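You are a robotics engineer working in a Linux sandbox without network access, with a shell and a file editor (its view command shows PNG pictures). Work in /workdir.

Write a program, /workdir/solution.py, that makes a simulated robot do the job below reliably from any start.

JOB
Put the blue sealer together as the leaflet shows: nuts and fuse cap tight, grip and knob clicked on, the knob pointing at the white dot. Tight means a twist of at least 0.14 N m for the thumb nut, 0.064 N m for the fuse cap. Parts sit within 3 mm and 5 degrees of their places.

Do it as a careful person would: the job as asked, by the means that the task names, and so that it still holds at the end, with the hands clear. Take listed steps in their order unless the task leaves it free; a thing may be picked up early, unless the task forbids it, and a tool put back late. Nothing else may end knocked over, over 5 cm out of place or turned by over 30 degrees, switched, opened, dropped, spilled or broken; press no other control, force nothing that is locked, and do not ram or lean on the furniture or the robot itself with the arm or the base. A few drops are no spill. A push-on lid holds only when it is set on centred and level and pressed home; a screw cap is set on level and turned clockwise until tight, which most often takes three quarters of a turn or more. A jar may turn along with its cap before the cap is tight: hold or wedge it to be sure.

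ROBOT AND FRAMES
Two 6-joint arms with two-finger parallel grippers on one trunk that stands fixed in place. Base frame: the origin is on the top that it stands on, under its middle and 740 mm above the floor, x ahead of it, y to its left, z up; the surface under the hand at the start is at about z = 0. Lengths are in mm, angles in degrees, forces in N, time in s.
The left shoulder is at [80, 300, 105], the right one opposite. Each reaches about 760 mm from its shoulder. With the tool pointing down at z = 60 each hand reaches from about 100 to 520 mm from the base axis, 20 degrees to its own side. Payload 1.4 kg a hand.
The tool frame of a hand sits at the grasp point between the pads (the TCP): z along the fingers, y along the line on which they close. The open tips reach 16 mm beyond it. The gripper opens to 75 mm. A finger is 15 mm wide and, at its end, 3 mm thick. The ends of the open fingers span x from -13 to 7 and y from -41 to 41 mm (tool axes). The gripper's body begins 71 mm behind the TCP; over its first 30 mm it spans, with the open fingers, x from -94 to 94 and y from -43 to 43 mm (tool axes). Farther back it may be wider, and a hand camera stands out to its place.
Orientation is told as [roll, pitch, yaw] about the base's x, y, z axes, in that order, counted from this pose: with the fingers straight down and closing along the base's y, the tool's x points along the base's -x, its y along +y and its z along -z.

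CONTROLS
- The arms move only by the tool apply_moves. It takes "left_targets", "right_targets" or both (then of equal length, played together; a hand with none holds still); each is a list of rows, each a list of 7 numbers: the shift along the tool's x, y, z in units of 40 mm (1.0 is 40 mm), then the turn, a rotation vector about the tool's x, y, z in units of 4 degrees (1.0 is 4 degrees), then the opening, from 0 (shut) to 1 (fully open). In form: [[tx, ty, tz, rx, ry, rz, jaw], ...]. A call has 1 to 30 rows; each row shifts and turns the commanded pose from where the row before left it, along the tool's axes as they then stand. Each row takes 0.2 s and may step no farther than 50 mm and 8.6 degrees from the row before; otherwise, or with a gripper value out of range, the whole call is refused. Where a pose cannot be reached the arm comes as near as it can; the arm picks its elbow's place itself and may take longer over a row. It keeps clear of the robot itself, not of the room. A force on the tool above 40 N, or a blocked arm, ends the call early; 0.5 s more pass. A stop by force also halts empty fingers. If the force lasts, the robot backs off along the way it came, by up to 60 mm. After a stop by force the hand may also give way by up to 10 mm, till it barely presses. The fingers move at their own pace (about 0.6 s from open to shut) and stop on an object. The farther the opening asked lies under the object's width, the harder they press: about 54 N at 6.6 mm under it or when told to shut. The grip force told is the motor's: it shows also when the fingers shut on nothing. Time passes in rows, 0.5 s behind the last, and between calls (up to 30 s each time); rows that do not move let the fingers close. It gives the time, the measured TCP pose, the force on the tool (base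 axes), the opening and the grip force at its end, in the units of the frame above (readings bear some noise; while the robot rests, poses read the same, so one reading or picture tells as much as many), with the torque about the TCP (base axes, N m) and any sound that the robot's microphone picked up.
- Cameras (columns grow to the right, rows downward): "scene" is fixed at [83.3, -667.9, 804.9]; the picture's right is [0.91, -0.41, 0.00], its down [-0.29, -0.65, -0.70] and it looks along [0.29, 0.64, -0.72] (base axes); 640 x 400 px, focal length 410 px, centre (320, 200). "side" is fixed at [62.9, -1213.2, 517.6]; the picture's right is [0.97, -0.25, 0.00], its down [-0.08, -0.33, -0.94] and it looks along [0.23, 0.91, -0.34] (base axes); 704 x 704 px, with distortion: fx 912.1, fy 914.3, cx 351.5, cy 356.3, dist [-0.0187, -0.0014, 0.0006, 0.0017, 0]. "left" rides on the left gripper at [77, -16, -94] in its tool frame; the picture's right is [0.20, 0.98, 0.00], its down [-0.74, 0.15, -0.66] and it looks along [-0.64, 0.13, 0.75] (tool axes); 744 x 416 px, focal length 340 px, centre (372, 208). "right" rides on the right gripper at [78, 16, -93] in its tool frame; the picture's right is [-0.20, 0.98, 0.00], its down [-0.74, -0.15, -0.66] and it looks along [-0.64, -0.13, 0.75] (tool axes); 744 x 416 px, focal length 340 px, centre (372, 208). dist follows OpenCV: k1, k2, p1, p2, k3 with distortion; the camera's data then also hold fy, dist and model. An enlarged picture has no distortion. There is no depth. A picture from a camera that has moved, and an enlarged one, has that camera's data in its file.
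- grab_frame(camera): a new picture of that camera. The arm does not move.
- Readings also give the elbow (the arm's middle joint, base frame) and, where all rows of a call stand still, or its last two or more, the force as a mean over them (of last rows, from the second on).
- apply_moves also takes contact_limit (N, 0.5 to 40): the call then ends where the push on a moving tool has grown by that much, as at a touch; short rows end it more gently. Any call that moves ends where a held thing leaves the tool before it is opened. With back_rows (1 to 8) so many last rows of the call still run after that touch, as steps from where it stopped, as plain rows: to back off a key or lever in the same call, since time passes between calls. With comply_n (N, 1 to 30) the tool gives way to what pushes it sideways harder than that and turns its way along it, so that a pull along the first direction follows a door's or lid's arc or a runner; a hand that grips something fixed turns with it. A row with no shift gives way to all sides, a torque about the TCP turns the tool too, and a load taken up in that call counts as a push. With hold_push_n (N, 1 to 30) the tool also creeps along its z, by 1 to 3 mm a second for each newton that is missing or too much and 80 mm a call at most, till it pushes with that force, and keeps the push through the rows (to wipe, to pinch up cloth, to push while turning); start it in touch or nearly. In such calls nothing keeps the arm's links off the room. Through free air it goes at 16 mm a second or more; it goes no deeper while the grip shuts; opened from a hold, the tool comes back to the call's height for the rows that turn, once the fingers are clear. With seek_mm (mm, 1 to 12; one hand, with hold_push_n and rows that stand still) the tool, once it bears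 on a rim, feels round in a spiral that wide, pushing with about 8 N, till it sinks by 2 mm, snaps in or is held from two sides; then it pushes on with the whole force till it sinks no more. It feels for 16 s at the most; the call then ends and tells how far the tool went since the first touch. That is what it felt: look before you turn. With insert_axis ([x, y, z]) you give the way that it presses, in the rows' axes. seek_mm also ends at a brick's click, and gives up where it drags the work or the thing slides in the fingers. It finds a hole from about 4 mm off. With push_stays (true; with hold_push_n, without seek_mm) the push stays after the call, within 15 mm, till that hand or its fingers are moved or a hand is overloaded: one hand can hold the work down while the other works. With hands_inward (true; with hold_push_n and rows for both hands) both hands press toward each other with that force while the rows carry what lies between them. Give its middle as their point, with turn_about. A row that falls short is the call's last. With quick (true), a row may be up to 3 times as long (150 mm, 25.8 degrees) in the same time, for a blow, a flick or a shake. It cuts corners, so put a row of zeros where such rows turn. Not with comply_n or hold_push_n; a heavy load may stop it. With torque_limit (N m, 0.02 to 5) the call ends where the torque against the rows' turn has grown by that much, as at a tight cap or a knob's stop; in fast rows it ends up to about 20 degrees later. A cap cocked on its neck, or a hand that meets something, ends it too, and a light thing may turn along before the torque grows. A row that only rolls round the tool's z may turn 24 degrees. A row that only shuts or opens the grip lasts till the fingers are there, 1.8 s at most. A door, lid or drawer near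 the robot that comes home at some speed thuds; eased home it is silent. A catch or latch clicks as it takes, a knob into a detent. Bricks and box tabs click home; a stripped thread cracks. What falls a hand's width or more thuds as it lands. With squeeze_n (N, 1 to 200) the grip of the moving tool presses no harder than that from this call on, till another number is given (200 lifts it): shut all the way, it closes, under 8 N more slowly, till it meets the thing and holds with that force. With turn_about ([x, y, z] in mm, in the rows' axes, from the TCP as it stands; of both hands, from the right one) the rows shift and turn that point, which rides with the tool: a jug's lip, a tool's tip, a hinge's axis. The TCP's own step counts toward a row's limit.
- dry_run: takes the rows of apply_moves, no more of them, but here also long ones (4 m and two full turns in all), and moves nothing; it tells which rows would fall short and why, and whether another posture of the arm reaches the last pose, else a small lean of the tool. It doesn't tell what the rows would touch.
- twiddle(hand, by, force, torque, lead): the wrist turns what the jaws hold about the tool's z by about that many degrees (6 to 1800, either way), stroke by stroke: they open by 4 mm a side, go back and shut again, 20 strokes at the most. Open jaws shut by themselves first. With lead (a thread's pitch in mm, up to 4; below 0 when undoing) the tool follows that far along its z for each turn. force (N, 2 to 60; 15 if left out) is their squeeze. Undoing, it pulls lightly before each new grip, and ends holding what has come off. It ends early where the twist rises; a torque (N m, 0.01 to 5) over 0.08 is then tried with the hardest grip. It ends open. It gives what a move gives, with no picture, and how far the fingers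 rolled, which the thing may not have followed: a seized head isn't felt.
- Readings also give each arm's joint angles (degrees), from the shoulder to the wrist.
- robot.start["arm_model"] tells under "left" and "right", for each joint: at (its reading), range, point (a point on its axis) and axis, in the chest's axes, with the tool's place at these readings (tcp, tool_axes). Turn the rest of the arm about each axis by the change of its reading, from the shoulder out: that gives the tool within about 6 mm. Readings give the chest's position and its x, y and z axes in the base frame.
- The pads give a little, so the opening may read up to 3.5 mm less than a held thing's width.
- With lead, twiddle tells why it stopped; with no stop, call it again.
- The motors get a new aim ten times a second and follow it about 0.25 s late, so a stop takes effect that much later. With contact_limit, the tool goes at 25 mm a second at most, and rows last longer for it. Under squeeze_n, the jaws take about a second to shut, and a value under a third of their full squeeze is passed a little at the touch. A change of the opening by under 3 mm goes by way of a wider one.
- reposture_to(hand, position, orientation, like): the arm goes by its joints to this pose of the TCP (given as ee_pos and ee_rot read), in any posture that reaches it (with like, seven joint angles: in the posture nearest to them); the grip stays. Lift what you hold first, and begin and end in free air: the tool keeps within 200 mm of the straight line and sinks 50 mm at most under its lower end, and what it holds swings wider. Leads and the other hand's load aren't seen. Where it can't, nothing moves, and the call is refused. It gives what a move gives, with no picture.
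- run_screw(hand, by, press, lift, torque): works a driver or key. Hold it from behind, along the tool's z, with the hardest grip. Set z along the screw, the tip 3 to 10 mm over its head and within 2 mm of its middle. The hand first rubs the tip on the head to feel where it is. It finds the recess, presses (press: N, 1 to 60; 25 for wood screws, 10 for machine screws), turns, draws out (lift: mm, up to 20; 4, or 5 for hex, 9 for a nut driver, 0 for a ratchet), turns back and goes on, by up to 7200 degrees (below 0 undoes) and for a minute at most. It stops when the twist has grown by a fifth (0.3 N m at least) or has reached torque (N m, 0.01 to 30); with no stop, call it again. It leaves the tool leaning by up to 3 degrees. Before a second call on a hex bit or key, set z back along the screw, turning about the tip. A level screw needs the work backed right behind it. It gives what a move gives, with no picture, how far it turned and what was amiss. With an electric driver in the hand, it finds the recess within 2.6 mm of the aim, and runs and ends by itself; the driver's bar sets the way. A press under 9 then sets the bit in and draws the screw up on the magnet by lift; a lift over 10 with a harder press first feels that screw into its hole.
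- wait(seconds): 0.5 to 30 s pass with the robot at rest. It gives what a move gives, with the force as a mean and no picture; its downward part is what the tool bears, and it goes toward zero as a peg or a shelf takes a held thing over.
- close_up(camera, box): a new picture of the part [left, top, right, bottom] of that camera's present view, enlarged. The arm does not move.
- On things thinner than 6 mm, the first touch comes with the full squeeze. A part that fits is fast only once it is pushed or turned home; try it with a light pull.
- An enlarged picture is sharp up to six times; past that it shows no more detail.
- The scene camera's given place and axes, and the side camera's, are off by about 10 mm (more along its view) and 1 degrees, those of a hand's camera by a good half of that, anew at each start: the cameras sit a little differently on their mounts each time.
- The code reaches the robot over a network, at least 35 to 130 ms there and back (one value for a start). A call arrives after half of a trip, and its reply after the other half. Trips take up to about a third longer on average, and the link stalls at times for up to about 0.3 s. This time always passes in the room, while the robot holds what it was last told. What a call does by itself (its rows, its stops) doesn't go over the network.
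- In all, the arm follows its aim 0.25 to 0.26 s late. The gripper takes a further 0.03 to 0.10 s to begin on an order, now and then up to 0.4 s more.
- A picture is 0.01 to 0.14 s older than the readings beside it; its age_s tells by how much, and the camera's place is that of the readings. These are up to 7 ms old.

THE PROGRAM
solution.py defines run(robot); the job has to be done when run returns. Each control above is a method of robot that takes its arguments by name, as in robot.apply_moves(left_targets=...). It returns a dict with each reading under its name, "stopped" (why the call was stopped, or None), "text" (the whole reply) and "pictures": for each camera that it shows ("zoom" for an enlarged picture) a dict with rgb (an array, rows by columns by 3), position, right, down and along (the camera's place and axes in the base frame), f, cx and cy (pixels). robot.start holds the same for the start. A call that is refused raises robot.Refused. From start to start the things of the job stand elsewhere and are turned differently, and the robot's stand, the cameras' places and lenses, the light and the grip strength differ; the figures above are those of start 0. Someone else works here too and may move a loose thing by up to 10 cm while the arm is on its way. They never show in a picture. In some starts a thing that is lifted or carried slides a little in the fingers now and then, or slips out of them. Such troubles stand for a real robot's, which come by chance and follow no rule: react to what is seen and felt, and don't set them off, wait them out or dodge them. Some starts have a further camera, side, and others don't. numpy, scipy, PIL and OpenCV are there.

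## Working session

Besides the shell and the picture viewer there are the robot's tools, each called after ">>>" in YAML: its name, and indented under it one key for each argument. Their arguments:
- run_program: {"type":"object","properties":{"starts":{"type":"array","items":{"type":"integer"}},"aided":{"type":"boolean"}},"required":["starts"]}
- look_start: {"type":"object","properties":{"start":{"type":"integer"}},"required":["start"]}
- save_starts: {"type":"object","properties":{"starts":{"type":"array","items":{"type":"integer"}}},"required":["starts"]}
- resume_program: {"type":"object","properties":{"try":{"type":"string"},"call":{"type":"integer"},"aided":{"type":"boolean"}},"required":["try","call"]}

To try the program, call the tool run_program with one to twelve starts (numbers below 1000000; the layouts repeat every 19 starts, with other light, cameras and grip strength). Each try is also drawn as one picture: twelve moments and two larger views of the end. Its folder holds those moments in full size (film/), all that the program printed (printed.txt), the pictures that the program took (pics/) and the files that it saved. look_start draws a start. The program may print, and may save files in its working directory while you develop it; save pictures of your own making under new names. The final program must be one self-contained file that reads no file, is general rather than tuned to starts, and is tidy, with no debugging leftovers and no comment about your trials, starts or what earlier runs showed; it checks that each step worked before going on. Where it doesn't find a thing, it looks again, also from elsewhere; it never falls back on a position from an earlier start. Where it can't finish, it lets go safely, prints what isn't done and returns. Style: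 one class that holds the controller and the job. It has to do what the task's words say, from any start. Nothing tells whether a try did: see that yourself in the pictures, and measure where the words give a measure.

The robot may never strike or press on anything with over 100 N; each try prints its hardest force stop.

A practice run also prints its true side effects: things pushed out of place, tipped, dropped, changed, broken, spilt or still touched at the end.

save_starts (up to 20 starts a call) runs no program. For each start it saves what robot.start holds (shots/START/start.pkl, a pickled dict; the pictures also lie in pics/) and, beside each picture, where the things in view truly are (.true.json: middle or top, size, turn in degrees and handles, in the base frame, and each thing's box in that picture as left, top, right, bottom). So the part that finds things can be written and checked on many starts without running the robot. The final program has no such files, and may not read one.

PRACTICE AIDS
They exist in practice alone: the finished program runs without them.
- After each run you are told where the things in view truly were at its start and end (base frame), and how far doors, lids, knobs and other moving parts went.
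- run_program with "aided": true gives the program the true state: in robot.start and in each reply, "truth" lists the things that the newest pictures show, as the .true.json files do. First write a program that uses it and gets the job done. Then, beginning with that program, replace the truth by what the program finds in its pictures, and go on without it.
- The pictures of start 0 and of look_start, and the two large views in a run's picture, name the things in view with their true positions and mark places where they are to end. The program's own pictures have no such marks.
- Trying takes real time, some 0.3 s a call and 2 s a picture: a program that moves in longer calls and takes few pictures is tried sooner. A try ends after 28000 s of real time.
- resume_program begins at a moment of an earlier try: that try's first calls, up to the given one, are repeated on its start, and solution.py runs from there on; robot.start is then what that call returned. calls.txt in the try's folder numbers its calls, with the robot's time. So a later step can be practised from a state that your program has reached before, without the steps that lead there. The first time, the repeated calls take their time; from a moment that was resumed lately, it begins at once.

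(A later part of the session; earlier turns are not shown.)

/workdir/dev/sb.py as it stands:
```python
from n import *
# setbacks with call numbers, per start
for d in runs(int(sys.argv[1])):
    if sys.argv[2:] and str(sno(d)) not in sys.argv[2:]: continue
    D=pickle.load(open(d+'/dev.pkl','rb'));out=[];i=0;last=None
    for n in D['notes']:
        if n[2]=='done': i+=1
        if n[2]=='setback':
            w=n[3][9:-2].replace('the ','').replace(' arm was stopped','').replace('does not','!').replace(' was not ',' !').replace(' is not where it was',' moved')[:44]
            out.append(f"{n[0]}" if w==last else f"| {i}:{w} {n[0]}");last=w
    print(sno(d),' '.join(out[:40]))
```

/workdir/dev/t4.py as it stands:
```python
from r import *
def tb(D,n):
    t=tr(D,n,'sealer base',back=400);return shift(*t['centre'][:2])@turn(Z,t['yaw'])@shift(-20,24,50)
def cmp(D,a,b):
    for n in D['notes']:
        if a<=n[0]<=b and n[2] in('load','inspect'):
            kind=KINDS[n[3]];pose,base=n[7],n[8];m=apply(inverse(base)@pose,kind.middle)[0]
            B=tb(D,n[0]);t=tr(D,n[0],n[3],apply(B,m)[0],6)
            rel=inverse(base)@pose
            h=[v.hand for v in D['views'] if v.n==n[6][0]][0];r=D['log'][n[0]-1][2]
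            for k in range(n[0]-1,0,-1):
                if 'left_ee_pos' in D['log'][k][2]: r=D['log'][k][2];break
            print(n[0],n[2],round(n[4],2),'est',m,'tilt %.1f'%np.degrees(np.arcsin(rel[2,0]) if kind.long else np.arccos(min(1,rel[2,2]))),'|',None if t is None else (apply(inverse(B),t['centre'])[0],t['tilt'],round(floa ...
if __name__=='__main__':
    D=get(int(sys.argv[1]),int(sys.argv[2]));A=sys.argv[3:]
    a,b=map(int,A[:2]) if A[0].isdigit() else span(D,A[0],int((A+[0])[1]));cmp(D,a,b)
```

>>> run_program:
  starts: [31,32,33,34,35,36,37,42,45,47,48,49]
  aided: true

```text
start 31: the program ran to its end; ended at 2618 s after 1781 calls; force stops 0; side effects: ss arm is still touched; picture: runs/023_start31/film.png
truly, at the start (base frame, mm): sealer base middle [399.0, 227.0, 45.0], turned -92.0 degrees; insulating bar middle [55.0, 449.0, 7.0], turned -111.0 degrees; heating element middle [362.0, 506.0, 18.0], turned -78.0 degrees; strip cover middle [443.0, 500.0, 8.0], turned -91.0 degrees; clamp strip middle [416.0, -139.0, 4.0], turned -177.0 degrees; clamp strip middle [437.0, -24.0, 4.0], turned 77.0 degrees; fuse middle [286.0, 551.0, 24.0], turned 102.0 degrees; pressure arm middle [152.0, 269.0, 23.0], turned 91.0 degrees; hinge pin middle [190.0, 505.0, 7.0], turned 42.0 degrees; thumb nut middle [253.0, 116.0, 9.0], turned 81.0 degrees; thumb nut middle [201.0, 41.0, 9.0], turned 96.0 degrees; thumb nut middle [372.0, 37.0, 9.0], turned 114.0 degrees; thumb nut middle [277.0, -8.0, 9.0], turned -178.0 degrees; fuse cap middle [240.0, -50.0, 11.0], turned 47.0 degrees; timer knob middle [312.0, -57.0, 9.0], turned -39.0 degrees; palm grip middle [128.0, 20.0, 13.0], turned -77.0 degrees
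truly, at the end (base frame, mm): sealer base middle [399.0, 227.0, 45.0], turned -92.0 degrees; insulating bar middle [424.0, 246.0, 57.0], turned -92.0 degrees; heating element middle [424.0, 246.0, 62.0], turned 88.0 degrees; strip cover middle [424.0, 249.0, 58.0], turned 88.0 degrees; clamp strip middle [398.0, 247.0, 56.0], turned -91.0 degrees; clamp strip middle [449.0, 246.0, 56.0], turned 88.0 degrees; fuse middle [363.0, 306.0, 66.0], turned 137.0 degrees; pressure arm middle [424.0, 244.0, 149.0], turned -92.0 degrees; hinge pin middle [190.0, 505.0, 7.0], turned 42.0 degrees; thumb nut middle [398.0, 247.0, 69.0], turned -138.0 degrees; thumb nut middle [421.0, 154.0, 75.0], turned 170.0 degrees; thumb nut middle [449.0, 246.0, 69.0], turned 42.0 degrees; thumb nut middle [426.0, 338.0, 75.0], turned -164.0 degrees; fuse cap middle [363.0, 306.0, 77.0], turned 106.0 degrees; timer knob middle [360.0, 193.0, 59.0], turned -92.0 degrees; palm grip middle [128.0, 20.0, 13.0], turned -77.0 degrees
Setback: the left arm was stopped: out of reach
Setback: the insulating bar does not go in
Setback: the insulating bar was not caught
Setback: the strip cover does not sit right
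Setback: the thumb nut does not sit right
Setback: the thumb nut was not caught
Setback: the thumb nut slipped out of the right hand
ENOUGH
bar180 element59 nut194 nut178 cover12 strip66 strip98 nut206 nut305 fuse164 knob54 cap132
sim 2618 cpu 311 real 3842 {'apply_moves': 2685, 'reposture_to': 12, 'grab_frame': 355, 'close_up': 291} calls 1781

start 32: the program ran to its end; ended at 2139 s after 1607 calls; force stops 0; side effects: none; picture: runs/023_start32/film.png
truly, at the start (base frame, mm): sealer base middle [361.0, 134.0, 45.0], turned -90.0 degrees; insulating bar middle [481.0, 240.0, 7.0], turned 94.0 degrees; heating element middle [385.0, 399.0, 18.0], turned -91.0 degrees; strip cover middle [542.0, 403.0, 8.0], turned 165.0 degrees; clamp strip middle [404.0, -100.0, 4.0], turned -87.0 degrees; clamp strip middle [526.0, -221.0, 4.0], turned 145.0 degrees; fuse middle [321.0, 460.0, 24.0], turned 89.0 degrees; pressure arm middle [137.0, 48.0, 23.0], turned 85.0 degrees; hinge pin middle [232.0, 362.0, 7.0], turned 35.0 degrees; thumb nut middle [255.0, 41.0, 9.0], turned -176.0 degrees; thumb nut middle [224.0, -3.0, 9.0], turned -140.0 degrees; thumb nut middle [356.0, -46.0, 9.0], turned 90.0 degrees; thumb nut middle [290.0, -97.0, 9.0], turned 62.0 degrees; fuse cap middle [95.0, -155.0, 11.0], turned -24.0 degrees; timer knob middle [473.0, -101.0, 9.0], turned -18.0 degrees; palm grip middle [212.0, -138.0, 13.0], turned -11.0 degrees
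truly, at the end (base frame, mm): sealer base middle [362.0, 135.0, 45.0], turned -90.0 degrees; insulating bar middle [385.0, 155.0, 57.0], turned 90.0 degrees; heating element middle [385.0, 155.0, 62.0], turned 90.0 degrees; strip cover middle [386.0, 155.0, 58.0], turned 90.0 degrees; clamp strip middle [411.0, 154.0, 56.0], turned -90.0 degrees; clamp strip middle [360.0, 156.0, 56.0], turned -89.0 degrees; pressure arm middle [386.0, 142.0, 90.0], turned -90.0 degrees; hinge pin middle [379.0, 10.0, 78.0], turned -89.0 degrees; thumb nut middle [385.0, 247.0, 75.0], turned -161.0 degrees; thumb nut middle [386.0, 63.0, 75.0], turned -76.0 degrees; thumb nut middle [360.0, 155.0, 69.0], turned 167.0 degrees; thumb nut middle [411.0, 155.0, 69.0], turned 6.0 degrees; timer knob middle [324.0, 100.0, 59.0], turned -90.0 degrees; palm grip middle [385.0, 263.0, 116.0], turned -25.0 degrees; cream divider middle [273.0, -367.0, 20.0], turned -90.0 degrees; cream divider middle [313.0, -367.0, 20.0], turned -90.0 degrees
Setback: the fuse cap does not go in
Setback: the pressure arm slipped out of the left hand
The sealer is put together.
bar75 element58 nut188 nut165 cover56 strip89 strip115 nut191 nut176 fuse47 knob56 cap117 arm82 pin84 grip89
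sim 2139 cpu 259 real 3498 {'apply_moves': 2453, 'reposture_to': 13, 'grab_frame': 317, 'close_up': 264} calls 1607

start 33: the program ran to its end; ended at 2577 s after 2000 calls; force stops 0; side effects: none; picture: runs/023_start33/film.png
truly, at the start (base frame, mm): sealer base middle [341.0, 78.0, 45.0], turned -95.0 degrees; insulating bar middle [207.0, 328.0, 7.0], turned -152.0 degrees; heating element middle [384.0, 367.0, 18.0], turned -87.0 degrees; strip cover middle [467.0, 403.0, 8.0], turned -88.0 degrees; clamp strip middle [437.0, -195.0, 4.0], turned -120.0 degrees; clamp strip middle [554.0, -227.0, 4.0], turned 104.0 degrees; fuse middle [315.0, 423.0, 24.0], turned 93.0 degrees; pressure arm middle [186.0, 100.0, 23.0], turned -76.0 degrees; hinge pin middle [468.0, 156.0, 7.0], turned 180.0 degrees; thumb nut middle [260.0, -104.0, 9.0], turned 20.0 degrees; thumb nut middle [303.0, -155.0, 9.0], turned 56.0 degrees; thumb nut middle [355.0, -117.0, 9.0], turned 123.0 degrees; thumb nut middle [355.0, -256.0, 9.0], turned -114.0 degrees; fuse cap middle [208.0, -258.0, 11.0], turned -40.0 degrees; timer knob middle [425.0, -293.0, 9.0], turned 179.0 degrees; palm grip middle [140.0, -175.0, 13.0], turned 50.0 degrees
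truly, at the end (base frame, mm): sealer base middle [341.0, 79.0, 45.0], turned -95.0 degrees; insulating bar middle [367.0, 97.0, 57.0], turned 85.0 degrees; heating element middle [366.0, 97.0, 62.0], turned 85.0 degrees; strip cover middle [366.0, 98.0, 58.0], turned 85.0 degrees; clamp strip middle [392.0, 95.0, 56.0], turned -95.0 degrees; clamp strip middle [341.0, 98.0, 56.0], turned -95.0 degrees; fuse middle [310.0, 161.0, 66.0], turned 84.0 degrees; pressure arm middle [364.0, 85.0, 90.0], turned -95.0 degrees; hinge pin middle [346.0, -47.0, 78.0], turned -95.0 degrees; thumb nut middle [375.0, 188.0, 75.0], turned 23.0 degrees; thumb nut middle [358.0, 5.0, 75.0], turned 40.0 degrees; thumb nut middle [392.0, 94.0, 69.0], turned 132.0 degrees; thumb nut middle [341.0, 99.0, 69.0], turned -127.0 degrees; fuse cap middle [310.0, 160.0, 77.0], turned 145.0 degrees; timer knob middle [300.0, 47.0, 59.0], turned -95.0 degrees; palm grip middle [375.0, 206.0, 116.0], turned -90.0 degrees
Setback: the insulating bar does not go in
Setback: the insulating bar does not go in
Setback: the thumb nut does not go in
The sealer is put together.
bar185 element60 nut182 nut165 cover76 strip72 strip107 nut209 nut186 fuse45 knob50 cap158 arm78 pin88 grip128
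sim 2577 cpu 270 real 4050 {'apply_moves': 2828, 'reposture_to': 9, 'grab_frame': 418, 'close_up': 346} calls 2000

start 34: the program ran to its end; ended at 1762 s after 1285 calls; force stops 0; side effects: none; picture: runs/023_start34/film.png
truly, at the start (base frame, mm): sealer base middle [408.0, 214.0, 45.0], turned -88.0 degrees; insulating bar middle [128.0, 473.0, 7.0], turned -93.0 degrees; heating element middle [406.0, 501.0, 18.0], turned -98.0 degrees; strip cover middle [529.0, 553.0, 8.0], turned 51.0 degrees; clamp strip middle [422.0, -31.0, 4.0], turned -94.0 degrees; clamp strip middle [582.0, -61.0, 4.0], turned 68.0 degrees; fuse middle [349.0, 569.0, 24.0], turned 82.0 degrees; pressure arm middle [234.0, 262.0, 23.0], turned -82.0 degrees; hinge pin middle [304.0, 614.0, 7.0], turned -65.0 degrees; thumb nut middle [276.0, 69.0, 9.0], turned 135.0 degrees; thumb nut middle [250.0, 12.0, 9.0], turned 118.0 degrees; thumb nut middle [315.0, 15.0, 9.0], turned 89.0 degrees; thumb nut middle [289.0, -48.0, 9.0], turned 76.0 degrees; fuse cap middle [348.0, -116.0, 11.0], turned 113.0 degrees; timer knob middle [370.0, -64.0, 9.0], turned -112.0 degrees; palm grip middle [210.0, -83.0, 13.0], turned 83.0 degrees
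truly, at the end (base frame, mm): sealer base middle [409.0, 214.0, 45.0], turned -88.0 degrees; insulating bar middle [432.0, 235.0, 57.0], turned 92.0 degrees; heating element middle [432.0, 235.0, 62.0], turned 92.0 degrees; strip cover middle [431.0, 235.0, 58.0], turned -87.0 degrees; clamp strip middle [457.0, 236.0, 56.0], turned -88.0 degrees; clamp strip middle [407.0, 235.0, 56.0], turned 92.0 degrees; fuse middle [367.0, 290.0, 66.0], turned 30.0 degrees; pressure arm middle [432.0, 223.0, 90.0], turned -87.0 degrees; hinge pin middle [430.0, 90.0, 78.0], turned -88.0 degrees; thumb nut middle [428.0, 327.0, 75.0], turned 135.0 degrees; thumb nut middle [436.0, 143.0, 75.0], turned 168.0 degrees; thumb nut middle [457.0, 236.0, 69.0], turned 39.0 degrees; thumb nut middle [406.0, 234.0, 69.0], turned 98.0 degrees; fuse cap middle [367.0, 290.0, 77.0], turned 173.0 degrees; timer knob middle [372.0, 178.0, 59.0], turned -87.0 degrees; palm grip middle [427.0, 344.0, 116.0], turned 144.0 degrees
The sealer is put together.
bar96 element64 nut198 nut190 cover62 strip56 strip119 nut189 nut168 fuse44 knob49 cap112 arm72 pin119 grip133
sim 1762 cpu 192 real 2952 {'apply_moves': 2040, 'reposture_to': 9, 'grab_frame': 308, 'close_up': 258} calls 1285

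start 35: the program ran to its end; ended at 2603 s after 1920 calls; force stops 0; side effects: ss pin is still touched; picture: runs/023_start35/film.png
truly, at the start (base frame, mm): sealer base middle [414.0, 314.0, 45.0], turned -90.0 degrees; insulating bar middle [156.0, 517.0, 7.0], turned -51.0 degrees; heating element middle [363.0, 607.0, 18.0], turned -75.0 degrees; strip cover middle [461.0, 566.0, 8.0], turned -91.0 degrees; clamp strip middle [393.0, 75.0, 4.0], turned 79.0 degrees; clamp strip middle [477.0, 84.0, 4.0], turned -84.0 degrees; pressure arm middle [154.0, 250.0, 23.0], turned -93.0 degrees; hinge pin middle [219.0, 651.0, 7.0], turned 171.0 degrees; thumb nut middle [249.0, 226.0, 9.0], turned 101.0 degrees; thumb nut middle [211.0, 133.0, 9.0], turned 119.0 degrees; thumb nut middle [272.0, 146.0, 9.0], turned 85.0 degrees; thumb nut middle [318.0, 152.0, 9.0], turned -114.0 degrees; fuse cap middle [322.0, 60.0, 11.0], turned -146.0 degrees; timer knob middle [317.0, 5.0, 9.0], turned 42.0 degrees; palm grip middle [223.0, 31.0, 13.0], turned 46.0 degrees; black divider middle [393.0, -167.0, 20.0], turned -90.0 degrees
truly, at the end (base frame, mm): sealer base middle [414.0, 314.0, 45.0], turned -90.0 degrees; insulating bar middle [438.0, 334.0, 57.0], turned 90.0 degrees; heating element middle [439.0, 334.0, 62.0], turned -90.0 degrees; strip cover middle [438.0, 333.0, 58.0], turned -90.0 degrees; clamp strip middle [463.0, 335.0, 56.0], turned 91.0 degrees; clamp strip middle [413.0, 334.0, 56.0], turned 91.0 degrees; pressure arm middle [439.0, 318.0, 90.0], turned -90.0 degrees; hinge pin middle [394.0, 189.0, 78.0], turned 82.0 degrees; thumb nut middle [412.0, 334.0, 69.0], turned 56.0 degrees; thumb nut middle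 [437.0, 426.0, 75.0], turned 116.0 degrees; thumb nut middle [463.0, 335.0, 69.0], turned 72.0 degrees; thumb nut middle [439.0, 242.0, 75.0], turned -97.0 degrees; fuse cap middle [375.0, 392.0, 77.0], turned -100.0 degrees; timer knob middle [376.0, 279.0, 59.0], turned -89.0 degrees; palm grip middle [223.0, 31.0, 13.0], turned 46.0 degrees; black divider middle [353.0, -167.0, 20.0], turned -90.0 degrees
Setback: the hinge pin does not go in
Setback: the hinge pin does not go in
Setback: the right arm was stopped: out of reach
Setback: the hinge pin does not go in
Setback: the hinge pin does not go in
Setback: the hinge pin does not go in
Setback: the hinge pin does not go in
Setback: the hinge pin does not go in
ENOUGH
bar115 element57 nut189 nut174 cover63 strip59 strip54 nut184 nut187 fuse50 knob65 cap119 arm124
sim 2603 cpu 311 real 4404 {'apply_moves': 3041, 'reposture_to': 11, 'grab_frame': 475, 'close_up': 407} calls 1920

start 36: the program ran to its end; ended at 2603 s after 1798 calls; force stops 1, the hardest at 41 N; side effects: ss pin is still touched; picture: runs/023_start36/film.png
truly, at the start (base frame, mm): sealer base middle [382.0, 138.0, 45.0], turned -81.0 degrees; insulating bar middle [152.0, 390.0, 7.0], turned 8.0 degrees; heating element middle [360.0, 411.0, 18.0], turned -93.0 degrees; strip cover middle [490.0, 433.0, 8.0], turned 54.0 degrees; clamp strip middle [400.0, -133.0, 4.0], turned -88.0 degrees; clamp strip middle [513.0, -167.0, 4.0], turned -171.0 degrees; pressure arm middle [169.0, 192.0, 23.0], turned 78.0 degrees; hinge pin middle [214.0, 400.0, 21.0], turned 98.0 degrees; thumb nut middle [265.0, 56.0, 9.0], turned 71.0 degrees; thumb nut middle [229.0, -85.0, 9.0], turned -21.0 degrees; thumb nut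 middle [230.0, -31.0, 9.0], turned -26.0 degrees; thumb nut middle [458.0, -109.0, 9.0], turned -124.0 degrees; fuse cap middle [323.0, -162.0, 11.0], turned -140.0 degrees; timer knob middle [450.0, -227.0, 9.0], turned 3.0 degrees; palm grip middle [212.0, -182.0, 13.0], turned 28.0 degrees; black divider middle [393.0, -367.0, 20.0], turned -90.0 degrees
truly, at the end (base frame, mm): sealer base middle [383.0, 139.0, 45.0], turned -81.0 degrees; insulating bar middle [403.0, 162.0, 57.0], turned 99.0 degrees; heating element middle [403.0, 162.0, 62.0], turned 99.0 degrees; strip cover middle [404.0, 161.0, 58.0], turned -81.0 degrees; clamp strip middle [428.0, 166.0, 56.0], turned -81.0 degrees; clamp strip middle [379.0, 158.0, 56.0], turned -82.0 degrees; fuse middle [345.0, 198.0, 53.0], turned -63.0 degrees; pressure arm middle [426.0, 155.0, 93.0], turned -77.0 degrees; hinge pin middle [362.0, 10.0, 77.0], turned -71.0 degrees; thumb nut middle [389.0, 253.0, 75.0], turned 75.0 degrees; thumb nut middle [429.0, 166.0, 69.0], turned -68.0 degrees; thumb nut middle [417.0, 71.0, 75.0], turned 29.0 degrees; thumb nut middle [378.0, 158.0, 69.0], turned -121.0 degrees; fuse cap middle [333.0, 210.0, 77.0], turned -108.0 degrees; timer knob middle [350.0, 98.0, 59.0], turned -82.0 degrees; palm grip middle [212.0, -182.0, 13.0], turned 28.0 degrees
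Setback: the fuse cap does not go in
Setback: the pressure arm does not go in
Setback: the pressure arm does not go in
Setback: the hinge pin could not be taken in a way that suits its place
Setback: the left arm was stopped: stopped in row 5 (left hand): the force on the tool passed its limit at 41 N (the readings are from after the stop); the commanded pose is now the measured one
ENOUGH
bar69 element48 nut199 nut168 cover77 strip79 strip101 nut186 nut167 fuse50 knob58 cap145 arm75
sim 2603 cpu 497 real 4249 {'apply_moves': 2818, 'reposture_to': 11, 'grab_frame': 405, 'close_up': 329} calls 1798

start 37: the program ran to its end; ended at 2293 s after 1621 calls; force stops 0; side effects: none; picture: runs/023_start37/film.png
truly, at the start (base frame, mm): sealer base middle [399.0, 38.0, 45.0], turned -85.0 degrees; insulating bar middle [245.0, 349.0, 7.0], turned -92.0 degrees; heating element middle [380.0, 320.0, 18.0], turned -90.0 degrees; strip cover middle [495.0, 345.0, 8.0], turned -88.0 degrees; clamp strip middle [390.0, -225.0, 4.0], turned -94.0 degrees; clamp strip middle [488.0, -248.0, 4.0], turned -177.0 degrees; fuse middle [316.0, 380.0, 24.0], turned 90.0 degrees; pressure arm middle [178.0, 79.0, 23.0], turned -121.0 degrees; hinge pin middle [200.0, 312.0, 7.0], turned 21.0 degrees; thumb nut middle [288.0, -114.0, 9.0], turned 33.0 degrees; thumb nut middle [320.0, -234.0, 9.0], turned 58.0 degrees; thumb nut middle [204.0, -89.0, 9.0], turned -18.0 degrees; thumb nut middle [440.0, -159.0, 9.0], turned 166.0 degrees; fuse cap middle [239.0, -283.0, 11.0], turned 172.0 degrees; timer knob middle [450.0, -314.0, 9.0], turned 10.0 degrees; palm grip middle [145.0, -224.0, 13.0], turned 86.0 degrees
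truly, at the end (base frame, mm): sealer base middle [399.0, 39.0, 45.0], turned -86.0 degrees; insulating bar middle [421.0, 60.0, 57.0], turned 95.0 degrees; heating element middle [421.0, 61.0, 62.0], turned 94.0 degrees; strip cover middle [422.0, 59.0, 58.0], turned 94.0 degrees; clamp strip middle [396.0, 59.0, 56.0], turned -86.0 degrees; clamp strip middle [446.0, 63.0, 56.0], turned -85.0 degrees; fuse middle [355.0, 113.0, 66.0], turned -10.0 degrees; pressure arm middle [422.0, 48.0, 90.0], turned -86.0 degrees; hinge pin middle [425.0, -85.0, 78.0], turned -86.0 degrees; thumb nut middle [414.0, 152.0, 75.0], turned 36.0 degrees; thumb nut middle [428.0, -31.0, 75.0], turned 45.0 degrees; thumb nut middle [447.0, 62.0, 69.0], turned -57.0 degrees; thumb nut middle [396.0, 58.0, 69.0], turned 126.0 degrees; fuse cap middle [355.0, 113.0, 77.0], turned -4.0 degrees; timer knob middle [364.0, 1.0, 59.0], turned -86.0 degrees; palm grip middle [413.0, 168.0, 116.0], turned -86.0 degrees
Setback: the insulating bar slipped out of the left hand
Setback: the insulating bar was not caught
Setback: the insulating bar does not go in
Setback: the right arm was stopped: out of reach
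Setback: the palm grip does not sit in the fingers as it should
Setback: the palm grip does not sit right
The sealer is put together.
bar54 element50 nut203 nut188 cover75 strip102 strip66 nut196 nut192 fuse46 knob52 cap122 arm49 pin94 grip93
sim 2293 cpu 235 real 3609 {'apply_moves': 2597, 'reposture_to': 10, 'grab_frame': 324, 'close_up': 279} calls 1621

start 42: the program ran to its end; ended at 2061 s after 1574 calls; force stops 0; side effects: none; picture: runs/023_start42/film.png
truly, at the start (base frame, mm): sealer base middle [381.0, 38.0, 45.0], turned -83.0 degrees; insulating bar middle [136.0, 138.0, 7.0], turned -108.0 degrees; heating element middle [391.0, 318.0, 18.0], turned -91.0 degrees; strip cover middle [509.0, 348.0, 8.0], turned -95.0 degrees; clamp strip middle [451.0, -338.0, 4.0], turned -86.0 degrees; clamp strip middle [598.0, -246.0, 4.0], turned 22.0 degrees; fuse middle [327.0, 379.0, 24.0], turned 89.0 degrees; pressure arm middle [227.0, 24.0, 23.0], turned -90.0 degrees; hinge pin middle [105.0, 123.0, 7.0], turned -17.0 degrees; thumb nut middle [110.0, -59.0, 9.0], turned -91.0 degrees; thumb nut middle [206.0, -153.0, 9.0], turned 109.0 degrees; thumb nut middle [409.0, -194.0, 9.0], turned 139.0 degrees; thumb nut middle [489.0, -242.0, 9.0], turned 179.0 degrees; fuse cap middle [247.0, -172.0, 11.0], turned -93.0 degrees; timer knob middle [305.0, -321.0, 9.0], turned 37.0 degrees; palm grip middle [214.0, -302.0, 13.0], turned -87.0 degrees
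truly, at the end (base frame, mm): sealer base middle [381.0, 38.0, 45.0], turned -83.0 degrees; insulating bar middle [403.0, 61.0, 57.0], turned -83.0 degrees; heating element middle [404.0, 60.0, 62.0], turned -83.0 degrees; strip cover middle [404.0, 60.0, 58.0], turned 97.0 degrees; clamp strip middle [428.0, 64.0, 56.0], turned 97.0 degrees; clamp strip middle [378.0, 58.0, 56.0], turned 97.0 degrees; fuse middle [335.0, 111.0, 66.0], turned 40.0 degrees; pressure arm middle [405.0, 48.0, 90.0], turned -83.0 degrees; hinge pin middle [413.0, -84.0, 78.0], turned -84.0 degrees; thumb nut middle [378.0, 58.0, 69.0], turned 58.0 degrees; thumb nut middle [392.0, 152.0, 75.0], turned -62.0 degrees; thumb nut middle [414.0, -31.0, 75.0], turned 136.0 degrees; thumb nut middle [428.0, 64.0, 69.0], turned 159.0 degrees; fuse cap middle [335.0, 111.0, 77.0], turned -75.0 degrees; timer knob middle [348.0, -1.0, 59.0], turned -85.0 degrees; palm grip middle [391.0, 168.0, 116.0], turned 55.0 degrees
Setback: the timer knob does not sit right
Setback: the hinge pin has shifted too far in the fingers
Setback: the base was not made out
The sealer is put together.
bar92 element97 nut184 nut180 cover71 strip61 strip67 nut204 nut235 fuse43 knob9 cap122 arm68 pin117 grip67
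sim 2061 cpu 261 real 3345 {'apply_moves': 2247, 'reposture_to': 8, 'grab_frame': 351, 'close_up': 278} calls 1574

start 45: the program ran to its end; ended at 1953 s after 1408 calls; force stops 0; side effects: none; picture: runs/023_start45/film.png
truly, at the start (base frame, mm): sealer base middle [408.0, 25.0, 45.0], turned -84.0 degrees; insulating bar middle [204.0, 266.0, 7.0], turned -64.0 degrees; heating element middle [387.0, 298.0, 18.0], turned -102.0 degrees; strip cover middle [599.0, 333.0, 8.0], turned -70.0 degrees; clamp strip middle [430.0, -216.0, 4.0], turned -98.0 degrees; clamp strip middle [528.0, -298.0, 4.0], turned 113.0 degrees; fuse middle [336.0, 370.0, 24.0], turned 78.0 degrees; pressure arm middle [192.0, 13.0, 23.0], turned 72.0 degrees; hinge pin middle [289.0, 372.0, 7.0], turned -157.0 degrees; thumb nut middle [291.0, -168.0, 9.0], turned 175.0 degrees; thumb nut middle [294.0, -252.0, 9.0], turned 118.0 degrees; thumb nut middle [380.0, -210.0, 9.0], turned -140.0 degrees; thumb nut middle [331.0, -186.0, 9.0], turned 105.0 degrees; fuse cap middle [387.0, -326.0, 11.0], turned -147.0 degrees; timer knob middle [457.0, -342.0, 9.0], turned -115.0 degrees; palm grip middle [187.0, -190.0, 13.0], turned -109.0 degrees
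truly, at the end (base frame, mm): sealer base middle [408.0, 25.0, 45.0], turned -83.0 degrees; insulating bar middle [430.0, 47.0, 57.0], turned -83.0 degrees; heating element middle [430.0, 49.0, 62.0], turned 97.0 degrees; strip cover middle [430.0, 48.0, 58.0], turned -83.0 degrees; clamp strip middle [455.0, 51.0, 56.0], turned -83.0 degrees; clamp strip middle [405.0, 45.0, 56.0], turned -84.0 degrees; fuse middle [361.0, 98.0, 66.0], turned 50.0 degrees; pressure arm middle [432.0, 36.0, 90.0], turned -83.0 degrees; hinge pin middle [440.0, -97.0, 78.0], turned -83.0 degrees; thumb nut middle [419.0, 139.0, 75.0], turned -176.0 degrees; thumb nut middle [404.0, 45.0, 69.0], turned -5.0 degrees; thumb nut middle [441.0, -44.0, 75.0], turned -150.0 degrees; thumb nut middle [455.0, 51.0, 69.0], turned 43.0 degrees; fuse cap middle [361.0, 98.0, 77.0], turned -92.0 degrees; timer knob middle [375.0, -14.0, 59.0], turned -85.0 degrees; palm grip middle [417.0, 156.0, 116.0], turned 94.0 degrees
Setback: there is no free way
Setback: the fingers lost the thumb nut
The sealer is put together.
bar128 element64 nut181 nut178 cover114 strip55 strip58 nut65 nut177 fuse42 knob48 cap130 arm111 pin124 grip120
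sim 1953 cpu 245 real 3111 {'apply_moves': 2157, 'reposture_to': 10, 'grab_frame': 277, 'close_up': 234} calls 1408

start 47: the program ran to its end; ended at 1343 s after 834 calls; force stops 0; side effects: none; picture: runs/023_start47/film.png
truly, at the start (base frame, mm): sealer base middle [357.0, 343.0, 45.0], turned -87.0 degrees; insulating bar middle [72.0, 513.0, 7.0], turned 66.0 degrees; heating element middle [334.0, 613.0, 18.0], turned -87.0 degrees; strip cover middle [445.0, 580.0, 8.0], turned -73.0 degrees; clamp strip middle [440.0, 79.0, 4.0], turned -62.0 degrees; clamp strip middle [593.0, 27.0, 4.0], turned -83.0 degrees; fuse middle [265.0, 670.0, 24.0], turned 93.0 degrees; pressure arm middle [189.0, 299.0, 23.0], turned 73.0 degrees; hinge pin middle [484.0, 519.0, 7.0], turned 176.0 degrees; thumb nut middle [278.0, 159.0, 9.0], turned 79.0 degrees; thumb nut middle [312.0, 24.0, 9.0], turned 93.0 degrees; thumb nut middle [319.0, 152.0, 9.0], turned 62.0 degrees; thumb nut middle [360.0, 108.0, 9.0], turned 148.0 degrees; fuse cap middle [130.0, 77.0, 11.0], turned -97.0 degrees; timer knob middle [355.0, 58.0, 9.0], turned 98.0 degrees; palm grip middle [249.0, 78.0, 13.0], turned 95.0 degrees
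truly, at the end (base frame, mm): sealer base middle [257.0, 315.0, 69.0], turned -16.0 degrees; insulating bar middle [248.0, 342.0, 85.0], turned -16.0 degrees; heating element middle [249.0, 342.0, 90.0], turned -16.0 degrees; strip cover middle [263.0, 337.0, 83.0], turned -16.0 degrees; clamp strip middle [232.0, 469.0, 4.0], turned -11.0 degrees; clamp strip middle [560.0, 43.0, 4.0], turned -84.0 degrees; fuse middle [265.0, 670.0, 24.0], turned 93.0 degrees; pressure arm middle [191.0, 298.0, 24.0], turned 75.0 degrees; hinge pin middle [489.0, 518.0, 7.0], turned 178.0 degrees; thumb nut middle [278.0, 159.0, 9.0], turned 79.0 degrees; thumb nut middle [258.0, 40.0, 9.0], turned -53.0 degrees; thumb nut middle [337.0, 316.0, 85.0], turned 165.0 degrees; thumb nut middle [164.0, 367.0, 120.0], turned -162.0 degrees; fuse cap middle [130.0, 77.0, 11.0], turned -97.0 degrees; timer knob middle [256.0, -65.0, 9.0], turned 127.0 degrees; palm grip middle [218.0, 73.0, 13.0], turned 92.0 degrees
Setback: the clamp strip slipped out of the left hand
Setback: the base was not made out
Setback: the base was not found
Setback: the base was not found
Setback: the clamp strip is not where it was
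Setback: the base was not made out
Setback: the base was not made out
Setback: the base was not made out
Setback: the base was not made out
Setback: the base was not made out
Setback: the base was not found
Setback: the base was not found
Not done: clamp strip, clamp strip, thumb nut, thumb nut, fuse, timer knob, fuse cap, pressure arm, hinge pin, palm grip.
bar108 element59 nut185 nut173 cover130
sim 1342 cpu 230 real 2131 {'apply_moves': 1392, 'reposture_to': 7, 'grab_frame': 193, 'close_up': 137} calls 834

start 48: the program ran to its end; ended at 2005 s after 1538 calls; force stops 1, the hardest at 40 N; side effects: none; picture: runs/023_start48/film.png
truly, at the start (base frame, mm): sealer base middle [386.0, 220.0, 45.0], turned -88.0 degrees; insulating bar middle [170.0, 451.0, 7.0], turned -100.0 degrees; heating element middle [372.0, 503.0, 18.0], turned -91.0 degrees; strip cover middle [617.0, 476.0, 8.0], turned 165.0 degrees; clamp strip middle [390.0, -28.0, 4.0], turned -91.0 degrees; clamp strip middle [462.0, -57.0, 4.0], turned -81.0 degrees; pressure arm middle [192.0, 219.0, 23.0], turned -93.0 degrees; hinge pin middle [455.0, 436.0, 7.0], turned 106.0 degrees; thumb nut middle [289.0, 148.0, 9.0], turned -8.0 degrees; thumb nut middle [287.0, 77.0, 9.0], turned -93.0 degrees; thumb nut middle [311.0, 33.0, 9.0], turned 88.0 degrees; thumb nut middle [333.0, -8.0, 9.0], turned 70.0 degrees; fuse cap middle [248.0, -18.0, 11.0], turned 117.0 degrees; timer knob middle [345.0, -72.0, 9.0], turned 168.0 degrees; palm grip middle [112.0, -2.0, 13.0], turned 140.0 degrees; black divider middle [393.0, -267.0, 20.0], turned -90.0 degrees
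truly, at the end (base frame, mm): sealer base middle [391.0, 222.0, 45.0], turned -87.0 degrees; insulating bar middle [414.0, 244.0, 57.0], turned 93.0 degrees; heating element middle [414.0, 244.0, 62.0], turned 93.0 degrees; strip cover middle [415.0, 243.0, 58.0], turned 93.0 degrees; clamp strip middle [439.0, 246.0, 56.0], turned -87.0 degrees; clamp strip middle [389.0, 243.0, 56.0], turned -87.0 degrees; pressure arm middle [415.0, 231.0, 90.0], turned -87.0 degrees; hinge pin middle [415.0, 99.0, 78.0], turned -86.0 degrees; thumb nut middle [440.0, 245.0, 69.0], turned -62.0 degrees; thumb nut middle [420.0, 152.0, 75.0], turned -59.0 degrees; thumb nut middle [409.0, 336.0, 75.0], turned 95.0 degrees; thumb nut middle [389.0, 242.0, 69.0], turned 42.0 degrees; fuse cap middle [349.0, 298.0, 77.0], turned -179.0 degrees; timer knob middle [355.0, 185.0, 59.0], turned -87.0 degrees; palm grip middle [408.0, 352.0, 116.0], turned -8.0 degrees; cream divider middle [273.0, -267.0, 20.0], turned -90.0 degrees
Setback: the pressure arm does not sit right
Setback: the pressure arm does not sit right
Setback: the right arm was stopped: stopped in row 3 (right hand): the force on the tool passed its limit at 40 N (the readings are from after the stop); the commanded pose is now the measured one
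The sealer is put together.
bar90 element63 nut177 nut177 cover76 strip64 strip100 nut185 nut174 fuse42 knob58 cap119 arm14 pin92 grip120
sim 2005 cpu 245 real 3334 {'apply_moves': 2248, 'reposture_to': 10, 'grab_frame': 355, 'close_up': 298} calls 1538

start 49: the program ran to its end; ended at 2075 s after 1448 calls; force stops 0; side effects: none; picture: runs/023_start49/film.png
truly, at the start (base frame, mm): sealer base middle [406.0, 331.0, 45.0], turned -92.0 degrees; insulating bar middle [101.0, 547.0, 7.0], turned -89.0 degrees; heating element middle [331.0, 618.0, 18.0], turned -82.0 degrees; strip cover middle [526.0, 635.0, 8.0], turned -118.0 degrees; clamp strip middle [440.0, 11.0, 4.0], turned 97.0 degrees; clamp strip middle [585.0, 25.0, 4.0], turned -125.0 degrees; fuse middle [258.0, 669.0, 24.0], turned 98.0 degrees; pressure arm middle [199.0, 282.0, 23.0], turned -105.0 degrees; hinge pin middle [77.0, 523.0, 7.0], turned 169.0 degrees; thumb nut middle [288.0, 130.0, 9.0], turned -106.0 degrees; thumb nut middle [189.0, 78.0, 9.0], turned 89.0 degrees; thumb nut middle [442.0, 125.0, 9.0], turned -31.0 degrees; thumb nut middle [351.0, 133.0, 9.0], turned -78.0 degrees; fuse cap middle [268.0, -43.0, 11.0], turned -10.0 degrees; timer knob middle [329.0, 53.0, 9.0], turned -76.0 degrees; palm grip middle [53.0, 159.0, 13.0], turned 162.0 degrees
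truly, at the end (base frame, mm): sealer base middle [406.0, 331.0, 45.0], turned -92.0 degrees; insulating bar middle [431.0, 350.0, 57.0], turned 89.0 degrees; heating element middle [430.0, 350.0, 62.0], turned -91.0 degrees; strip cover middle [431.0, 350.0, 58.0], turned -92.0 degrees; clamp strip middle [456.0, 349.0, 56.0], turned -92.0 degrees; clamp strip middle [406.0, 351.0, 56.0], turned -92.0 degrees; fuse middle [370.0, 410.0, 66.0], turned 73.0 degrees; pressure arm middle [429.0, 338.0, 90.0], turned -92.0 degrees; hinge pin middle [419.0, 206.0, 78.0], turned 89.0 degrees; thumb nut middle [405.0, 351.0, 69.0], turned -48.0 degrees; thumb nut middle [433.0, 442.0, 75.0], turned 99.0 degrees; thumb nut middle [456.0, 349.0, 69.0], turned -91.0 degrees; thumb nut middle [428.0, 258.0, 75.0], turned -49.0 degrees; fuse cap middle [370.0, 410.0, 77.0], turned 49.0 degrees; timer knob middle [367.0, 297.0, 59.0], turned -92.0 degrees; palm grip middle [433.0, 459.0, 116.0], turned 114.0 degrees
Setback: the left arm was stopped: out of reach
The sealer is put together.
bar88 element55 nut190 nut190 cover84 strip55 strip186 nut221 nut210 fuse71 knob61 cap133 arm61 pin158 grip128
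sim 2075 cpu 234 real 3316 {'apply_moves': 2317, 'reposture_to': 11, 'grab_frame': 316, 'close_up': 270} calls 1448
```

```bash
cd /workdir/dev; export OMP_NUM_THREADS=1; python sb.py 23; python v.py 23
```

```text
31 | 0:left: out of reach 144 | 0:insulating bar ! go in 343 | 0:insulating bar !caught 360 | 4:strip cover ! sit right 873 | 8:thumb nut ! sit right 1225 | 8:thumb nut !caught 1250 | 8:thumb nut slipped out of right hand 1296
32 | 11:fuse cap ! go in 1271 | 12:pressure arm slipped out of left hand 1389
33 | 0:insulating bar ! go in 218 419 | 7:thumb nut ! go in 1268
34 
35 | 13:hinge pin ! go in 1269 1354 | 13:right: out of reach 1356 | 13:hinge pin ! go in 1452 1543 1634 1725 1820
36 | 11:fuse cap ! go in 1093 | 12:pressure arm ! go in 1353 1461 | 13:hinge pin could not be taken in a way that s 1632 | 13:left: stopped in row 5 (left hand): force on 1716
37 | 0:insulating bar slipped out of left hand 66 | 0:insulating bar !caught 85 | 0:insulating bar ! go in 270 | 11:right: out of reach 1168 | 14:palm grip ! sit in fingers as it should 1444 | 14:palm grip ! sit right 1548
42 | 10:timer knob ! sit right 1063 | 13:hinge pin has shifted too far in fingers 1344 | 14:base !made out 1508
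45 | 4:there is no free way 439 | 7:fingers lost thumb nut 757
47 | 5:clamp strip slipped out of left hand 634 | 5:base !made out 665 | 5:base !found 673 675 | 5:clamp strip moved 681 | 5:base !made out 706 736 765 792 821 | 5:base !found 829 831
48 | 12:pressure arm ! sit right 1139 1246 | 13:right: stopped in row 3 (right hand): force  1359
49 | 14:left: out of reach 1347
31 bar[0.1,0.3,0.0]t90 element[0.1,0.3,0.0] nut[0.2,0.5,0.0] nut[0.1,-0.9,0.0] cover[-2.9,0.2,-0.5] strip[-0.7,-0.2,1.0] strip[0.0,-0.2,1.0] nut[-0.7,-0.2,1.0] nut[0.0,-0.2,1.0] fuse[0.3,-0.7,0.0] knob[0.3,0.2,0.6] cap[0.3,-0.7,0.9] arm? pin? grip?
32 bar[0.0,-1.0,0.0] element[0.0,-1.0,0.0] nut[0.0,0.0,0.0] nut[0.0,-1.0,0.0] cover[0.0,0.0,-0.5] strip[1.0,-0.5,1.0] strip[-1.0,-0.5,1.0] nut[0.0,-0.5,1.0] nut[0.0,-0.5,1.0] fuse[0.0,-1.0,0.0] knob[-0.0,0.0,0.6] cap[0.0,0.0,0.9] arm[0.0,0.0,0.1] pin[0.0,-1.0,0.3]y-89t30 grip[0.5,-1.0,0.1]
33 bar[-0.2,0.3,0.0] element[-0.1,-0.7,0.0] nut[0.2,-0.6,0.0] nut[0.5,0.4,0.0] cover[-1.1,-0.8,-0.5] strip[-0.4,-0.1,1.0] strip[1.1,-0.2,1.0] nut[0.6,-0.0,1.0] nut[0.1,-0.2,1.0] fuse[-1.0,-0.0,0.0] knob[0.5,-0.1,0.6] cap[0.0,0.1,0.9] arm[-1.0,-1.6,0.1] pin[0.1,-2.0,0.3]y-90t21 grip[-1.0,-1.2,0.1]
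34 bar[-0.2,-0.3,0.0] element[-0.2,-0.3,0.0] nut[-0.1,0.5,0.0] nut[-0.3,-1.1,0.0] cover[-0.2,-1.3,-0.5] strip[-0.3,-0.8,1.0] strip[-1.1,0.2,1.0] nut[-0.3,-0.8,1.0] nut[-0.1,-0.8,1.0] fuse[0.6,-1.3,0.0] knob[-0.3,-0.2,0.6] cap[0.6,-1.3,0.9] arm[-1.2,-0.7,0.1] pin[-0.3,-1.3,0.3]y-90t22 grip[-0.8,-1.5,0.1]
35 bar[0.0,0.0,0.0] element[0.0,1.0,0.0] nut[0.0,1.0,0.0] nut[0.0,-1.0,0.0] cover[1.0,0.0,-0.5] strip[-1.0,-0.5,1.0] strip[0.0,0.5,1.0] nut[-1.0,-0.5,1.0] nut[0.0,-0.5,1.0] fuse[0.0,-1.0,0.0] knob[0.0,0.0,0.6] cap[0.0,-1.0,0.9] arm[3.0,1.0,0.1] pin? grip?
36 bar[0.4,-0.6,0.0] element[0.4,-0.6,0.0] nut[0.5,-1.1,0.0] nut[0.3,-0.2,0.0] cover[1.6,0.2,-0.5] strip[0.4,-0.8,1.0] strip[0.6,0.5,1.0] nut[0.5,0.2,1.0] nut[0.5,-0.5,1.0] fuse[13.8,9.7,-13.0]t90 knob[0.3,-1.0,0.6] cap[0.1,-0.3,0.9] arm[-2.1,21.0,3.1]y4t90 pin? grip?
37 bar[0.6,-0.6,0.0]t90 element[-0.4,-0.5,0.0] nut[-0.1,0.0,0.0] nut[0.3,-1.2,0.0] cover[1.7,0.3,-0.5] strip[-0.7,-0.9,1.0] strip[-0.2,-0.1,1.0] nut[0.4,-0.0,1.0] nut[0.8,-0.2,1.0] fuse[1.1,-0.7,0.0] knob[0.5,0.4,0.6] cap[1.1,-0.7,0.9] arm[-0.4,-0.4,0.1] pin[0.5,-0.7,0.3]y-90t12 grip[0.8,-1.0,0.1]
42 bar[-0.1,0.6,0.0] element[1.0,1.5,0.0] nut[0.5,0.3,0.0] nut[0.2,0.8,0.0] cover[1.0,1.5,-0.5] strip[-0.1,0.3,1.0] strip[-0.2,1.0,1.0] nut[-0.1,0.3,1.0] nut[-0.2,1.0,1.0] fuse[-0.1,1.2,0.0] knob[-0.3,0.5,0.6]y-2 cap[-0.1,1.2,0.9] arm[-0.0,1.0,0.1] pin[-0.0,-1.1,0.3]y-91t38 grip[0.7,1.8,0.1]
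45 bar[0.8,0.5,0.0] element[-1.1,0.8,0.0] nut[0.5,0.3,0.0] nut[0.2,0.8,0.0] cover[-0.1,0.6,-0.5] strip[-0.1,0.3,1.0] strip[-0.2,1.0,1.0] nut[-0.1,0.3,1.0] nut[-0.3,-0.0,1.0] fuse[-0.2,0.2,0.0] knob[-0.3,0.5,0.6]y-2 cap[-0.2,0.2,0.9] arm[-1.0,1.2,0.1] pin[-0.0,-1.1,0.3]y-90t8 grip[-0.4,0.9,0.1]
47 bar[2.0,-2.5,20.0]t12 element[2.0,-2.5,20.0]t12 nut[4.6,-1.0,10.0]t11 nut[0.0,-1.1,0.0] cover[0.6,-2.4,20.5]t12 strip? strip? nut? nut? fuse? knob? cap? arm? pin? grip?
48 bar[-0.8,0.1,0.0] element[-0.8,0.1,0.0] nut[-0.6,1.3,0.0] nut[-0.9,-0.1,0.0] cover[0.3,1.1,-0.5] strip[-1.5,-0.3,1.0] strip[-1.1,0.6,1.0] nut[-0.4,0.6,1.0] nut[-0.1,0.5,1.0] fuse[-0.4,-0.3,0.0] knob[0.1,0.1,0.6] cap[-0.1,0.0,0.9] arm[-0.7,0.4,0.1] pin[-0.9,-0.5,0.3]y-89t14 grip[-0.4,-0.2,0.1]
49 bar[0.1,0.3,0.0] element[0.2,-0.7,0.0] nut[0.2,0.5,0.0] nut[0.1,-0.9,0.0] cover[0.1,0.3,-0.5] strip[0.3,-0.2,1.0] strip[0.0,0.8,1.0] nut[0.3,-0.2,1.0] nut[0.0,-0.2,1.0] fuse[0.3,-0.7,0.0] knob[0.3,0.2,0.6] cap[0.3,-0.7,0.9] arm[-0.8,-1.3,0.1] pin[-0.5,-0.6,0.3]y91t141 grip[-0.4,-1.5,0.1]
```

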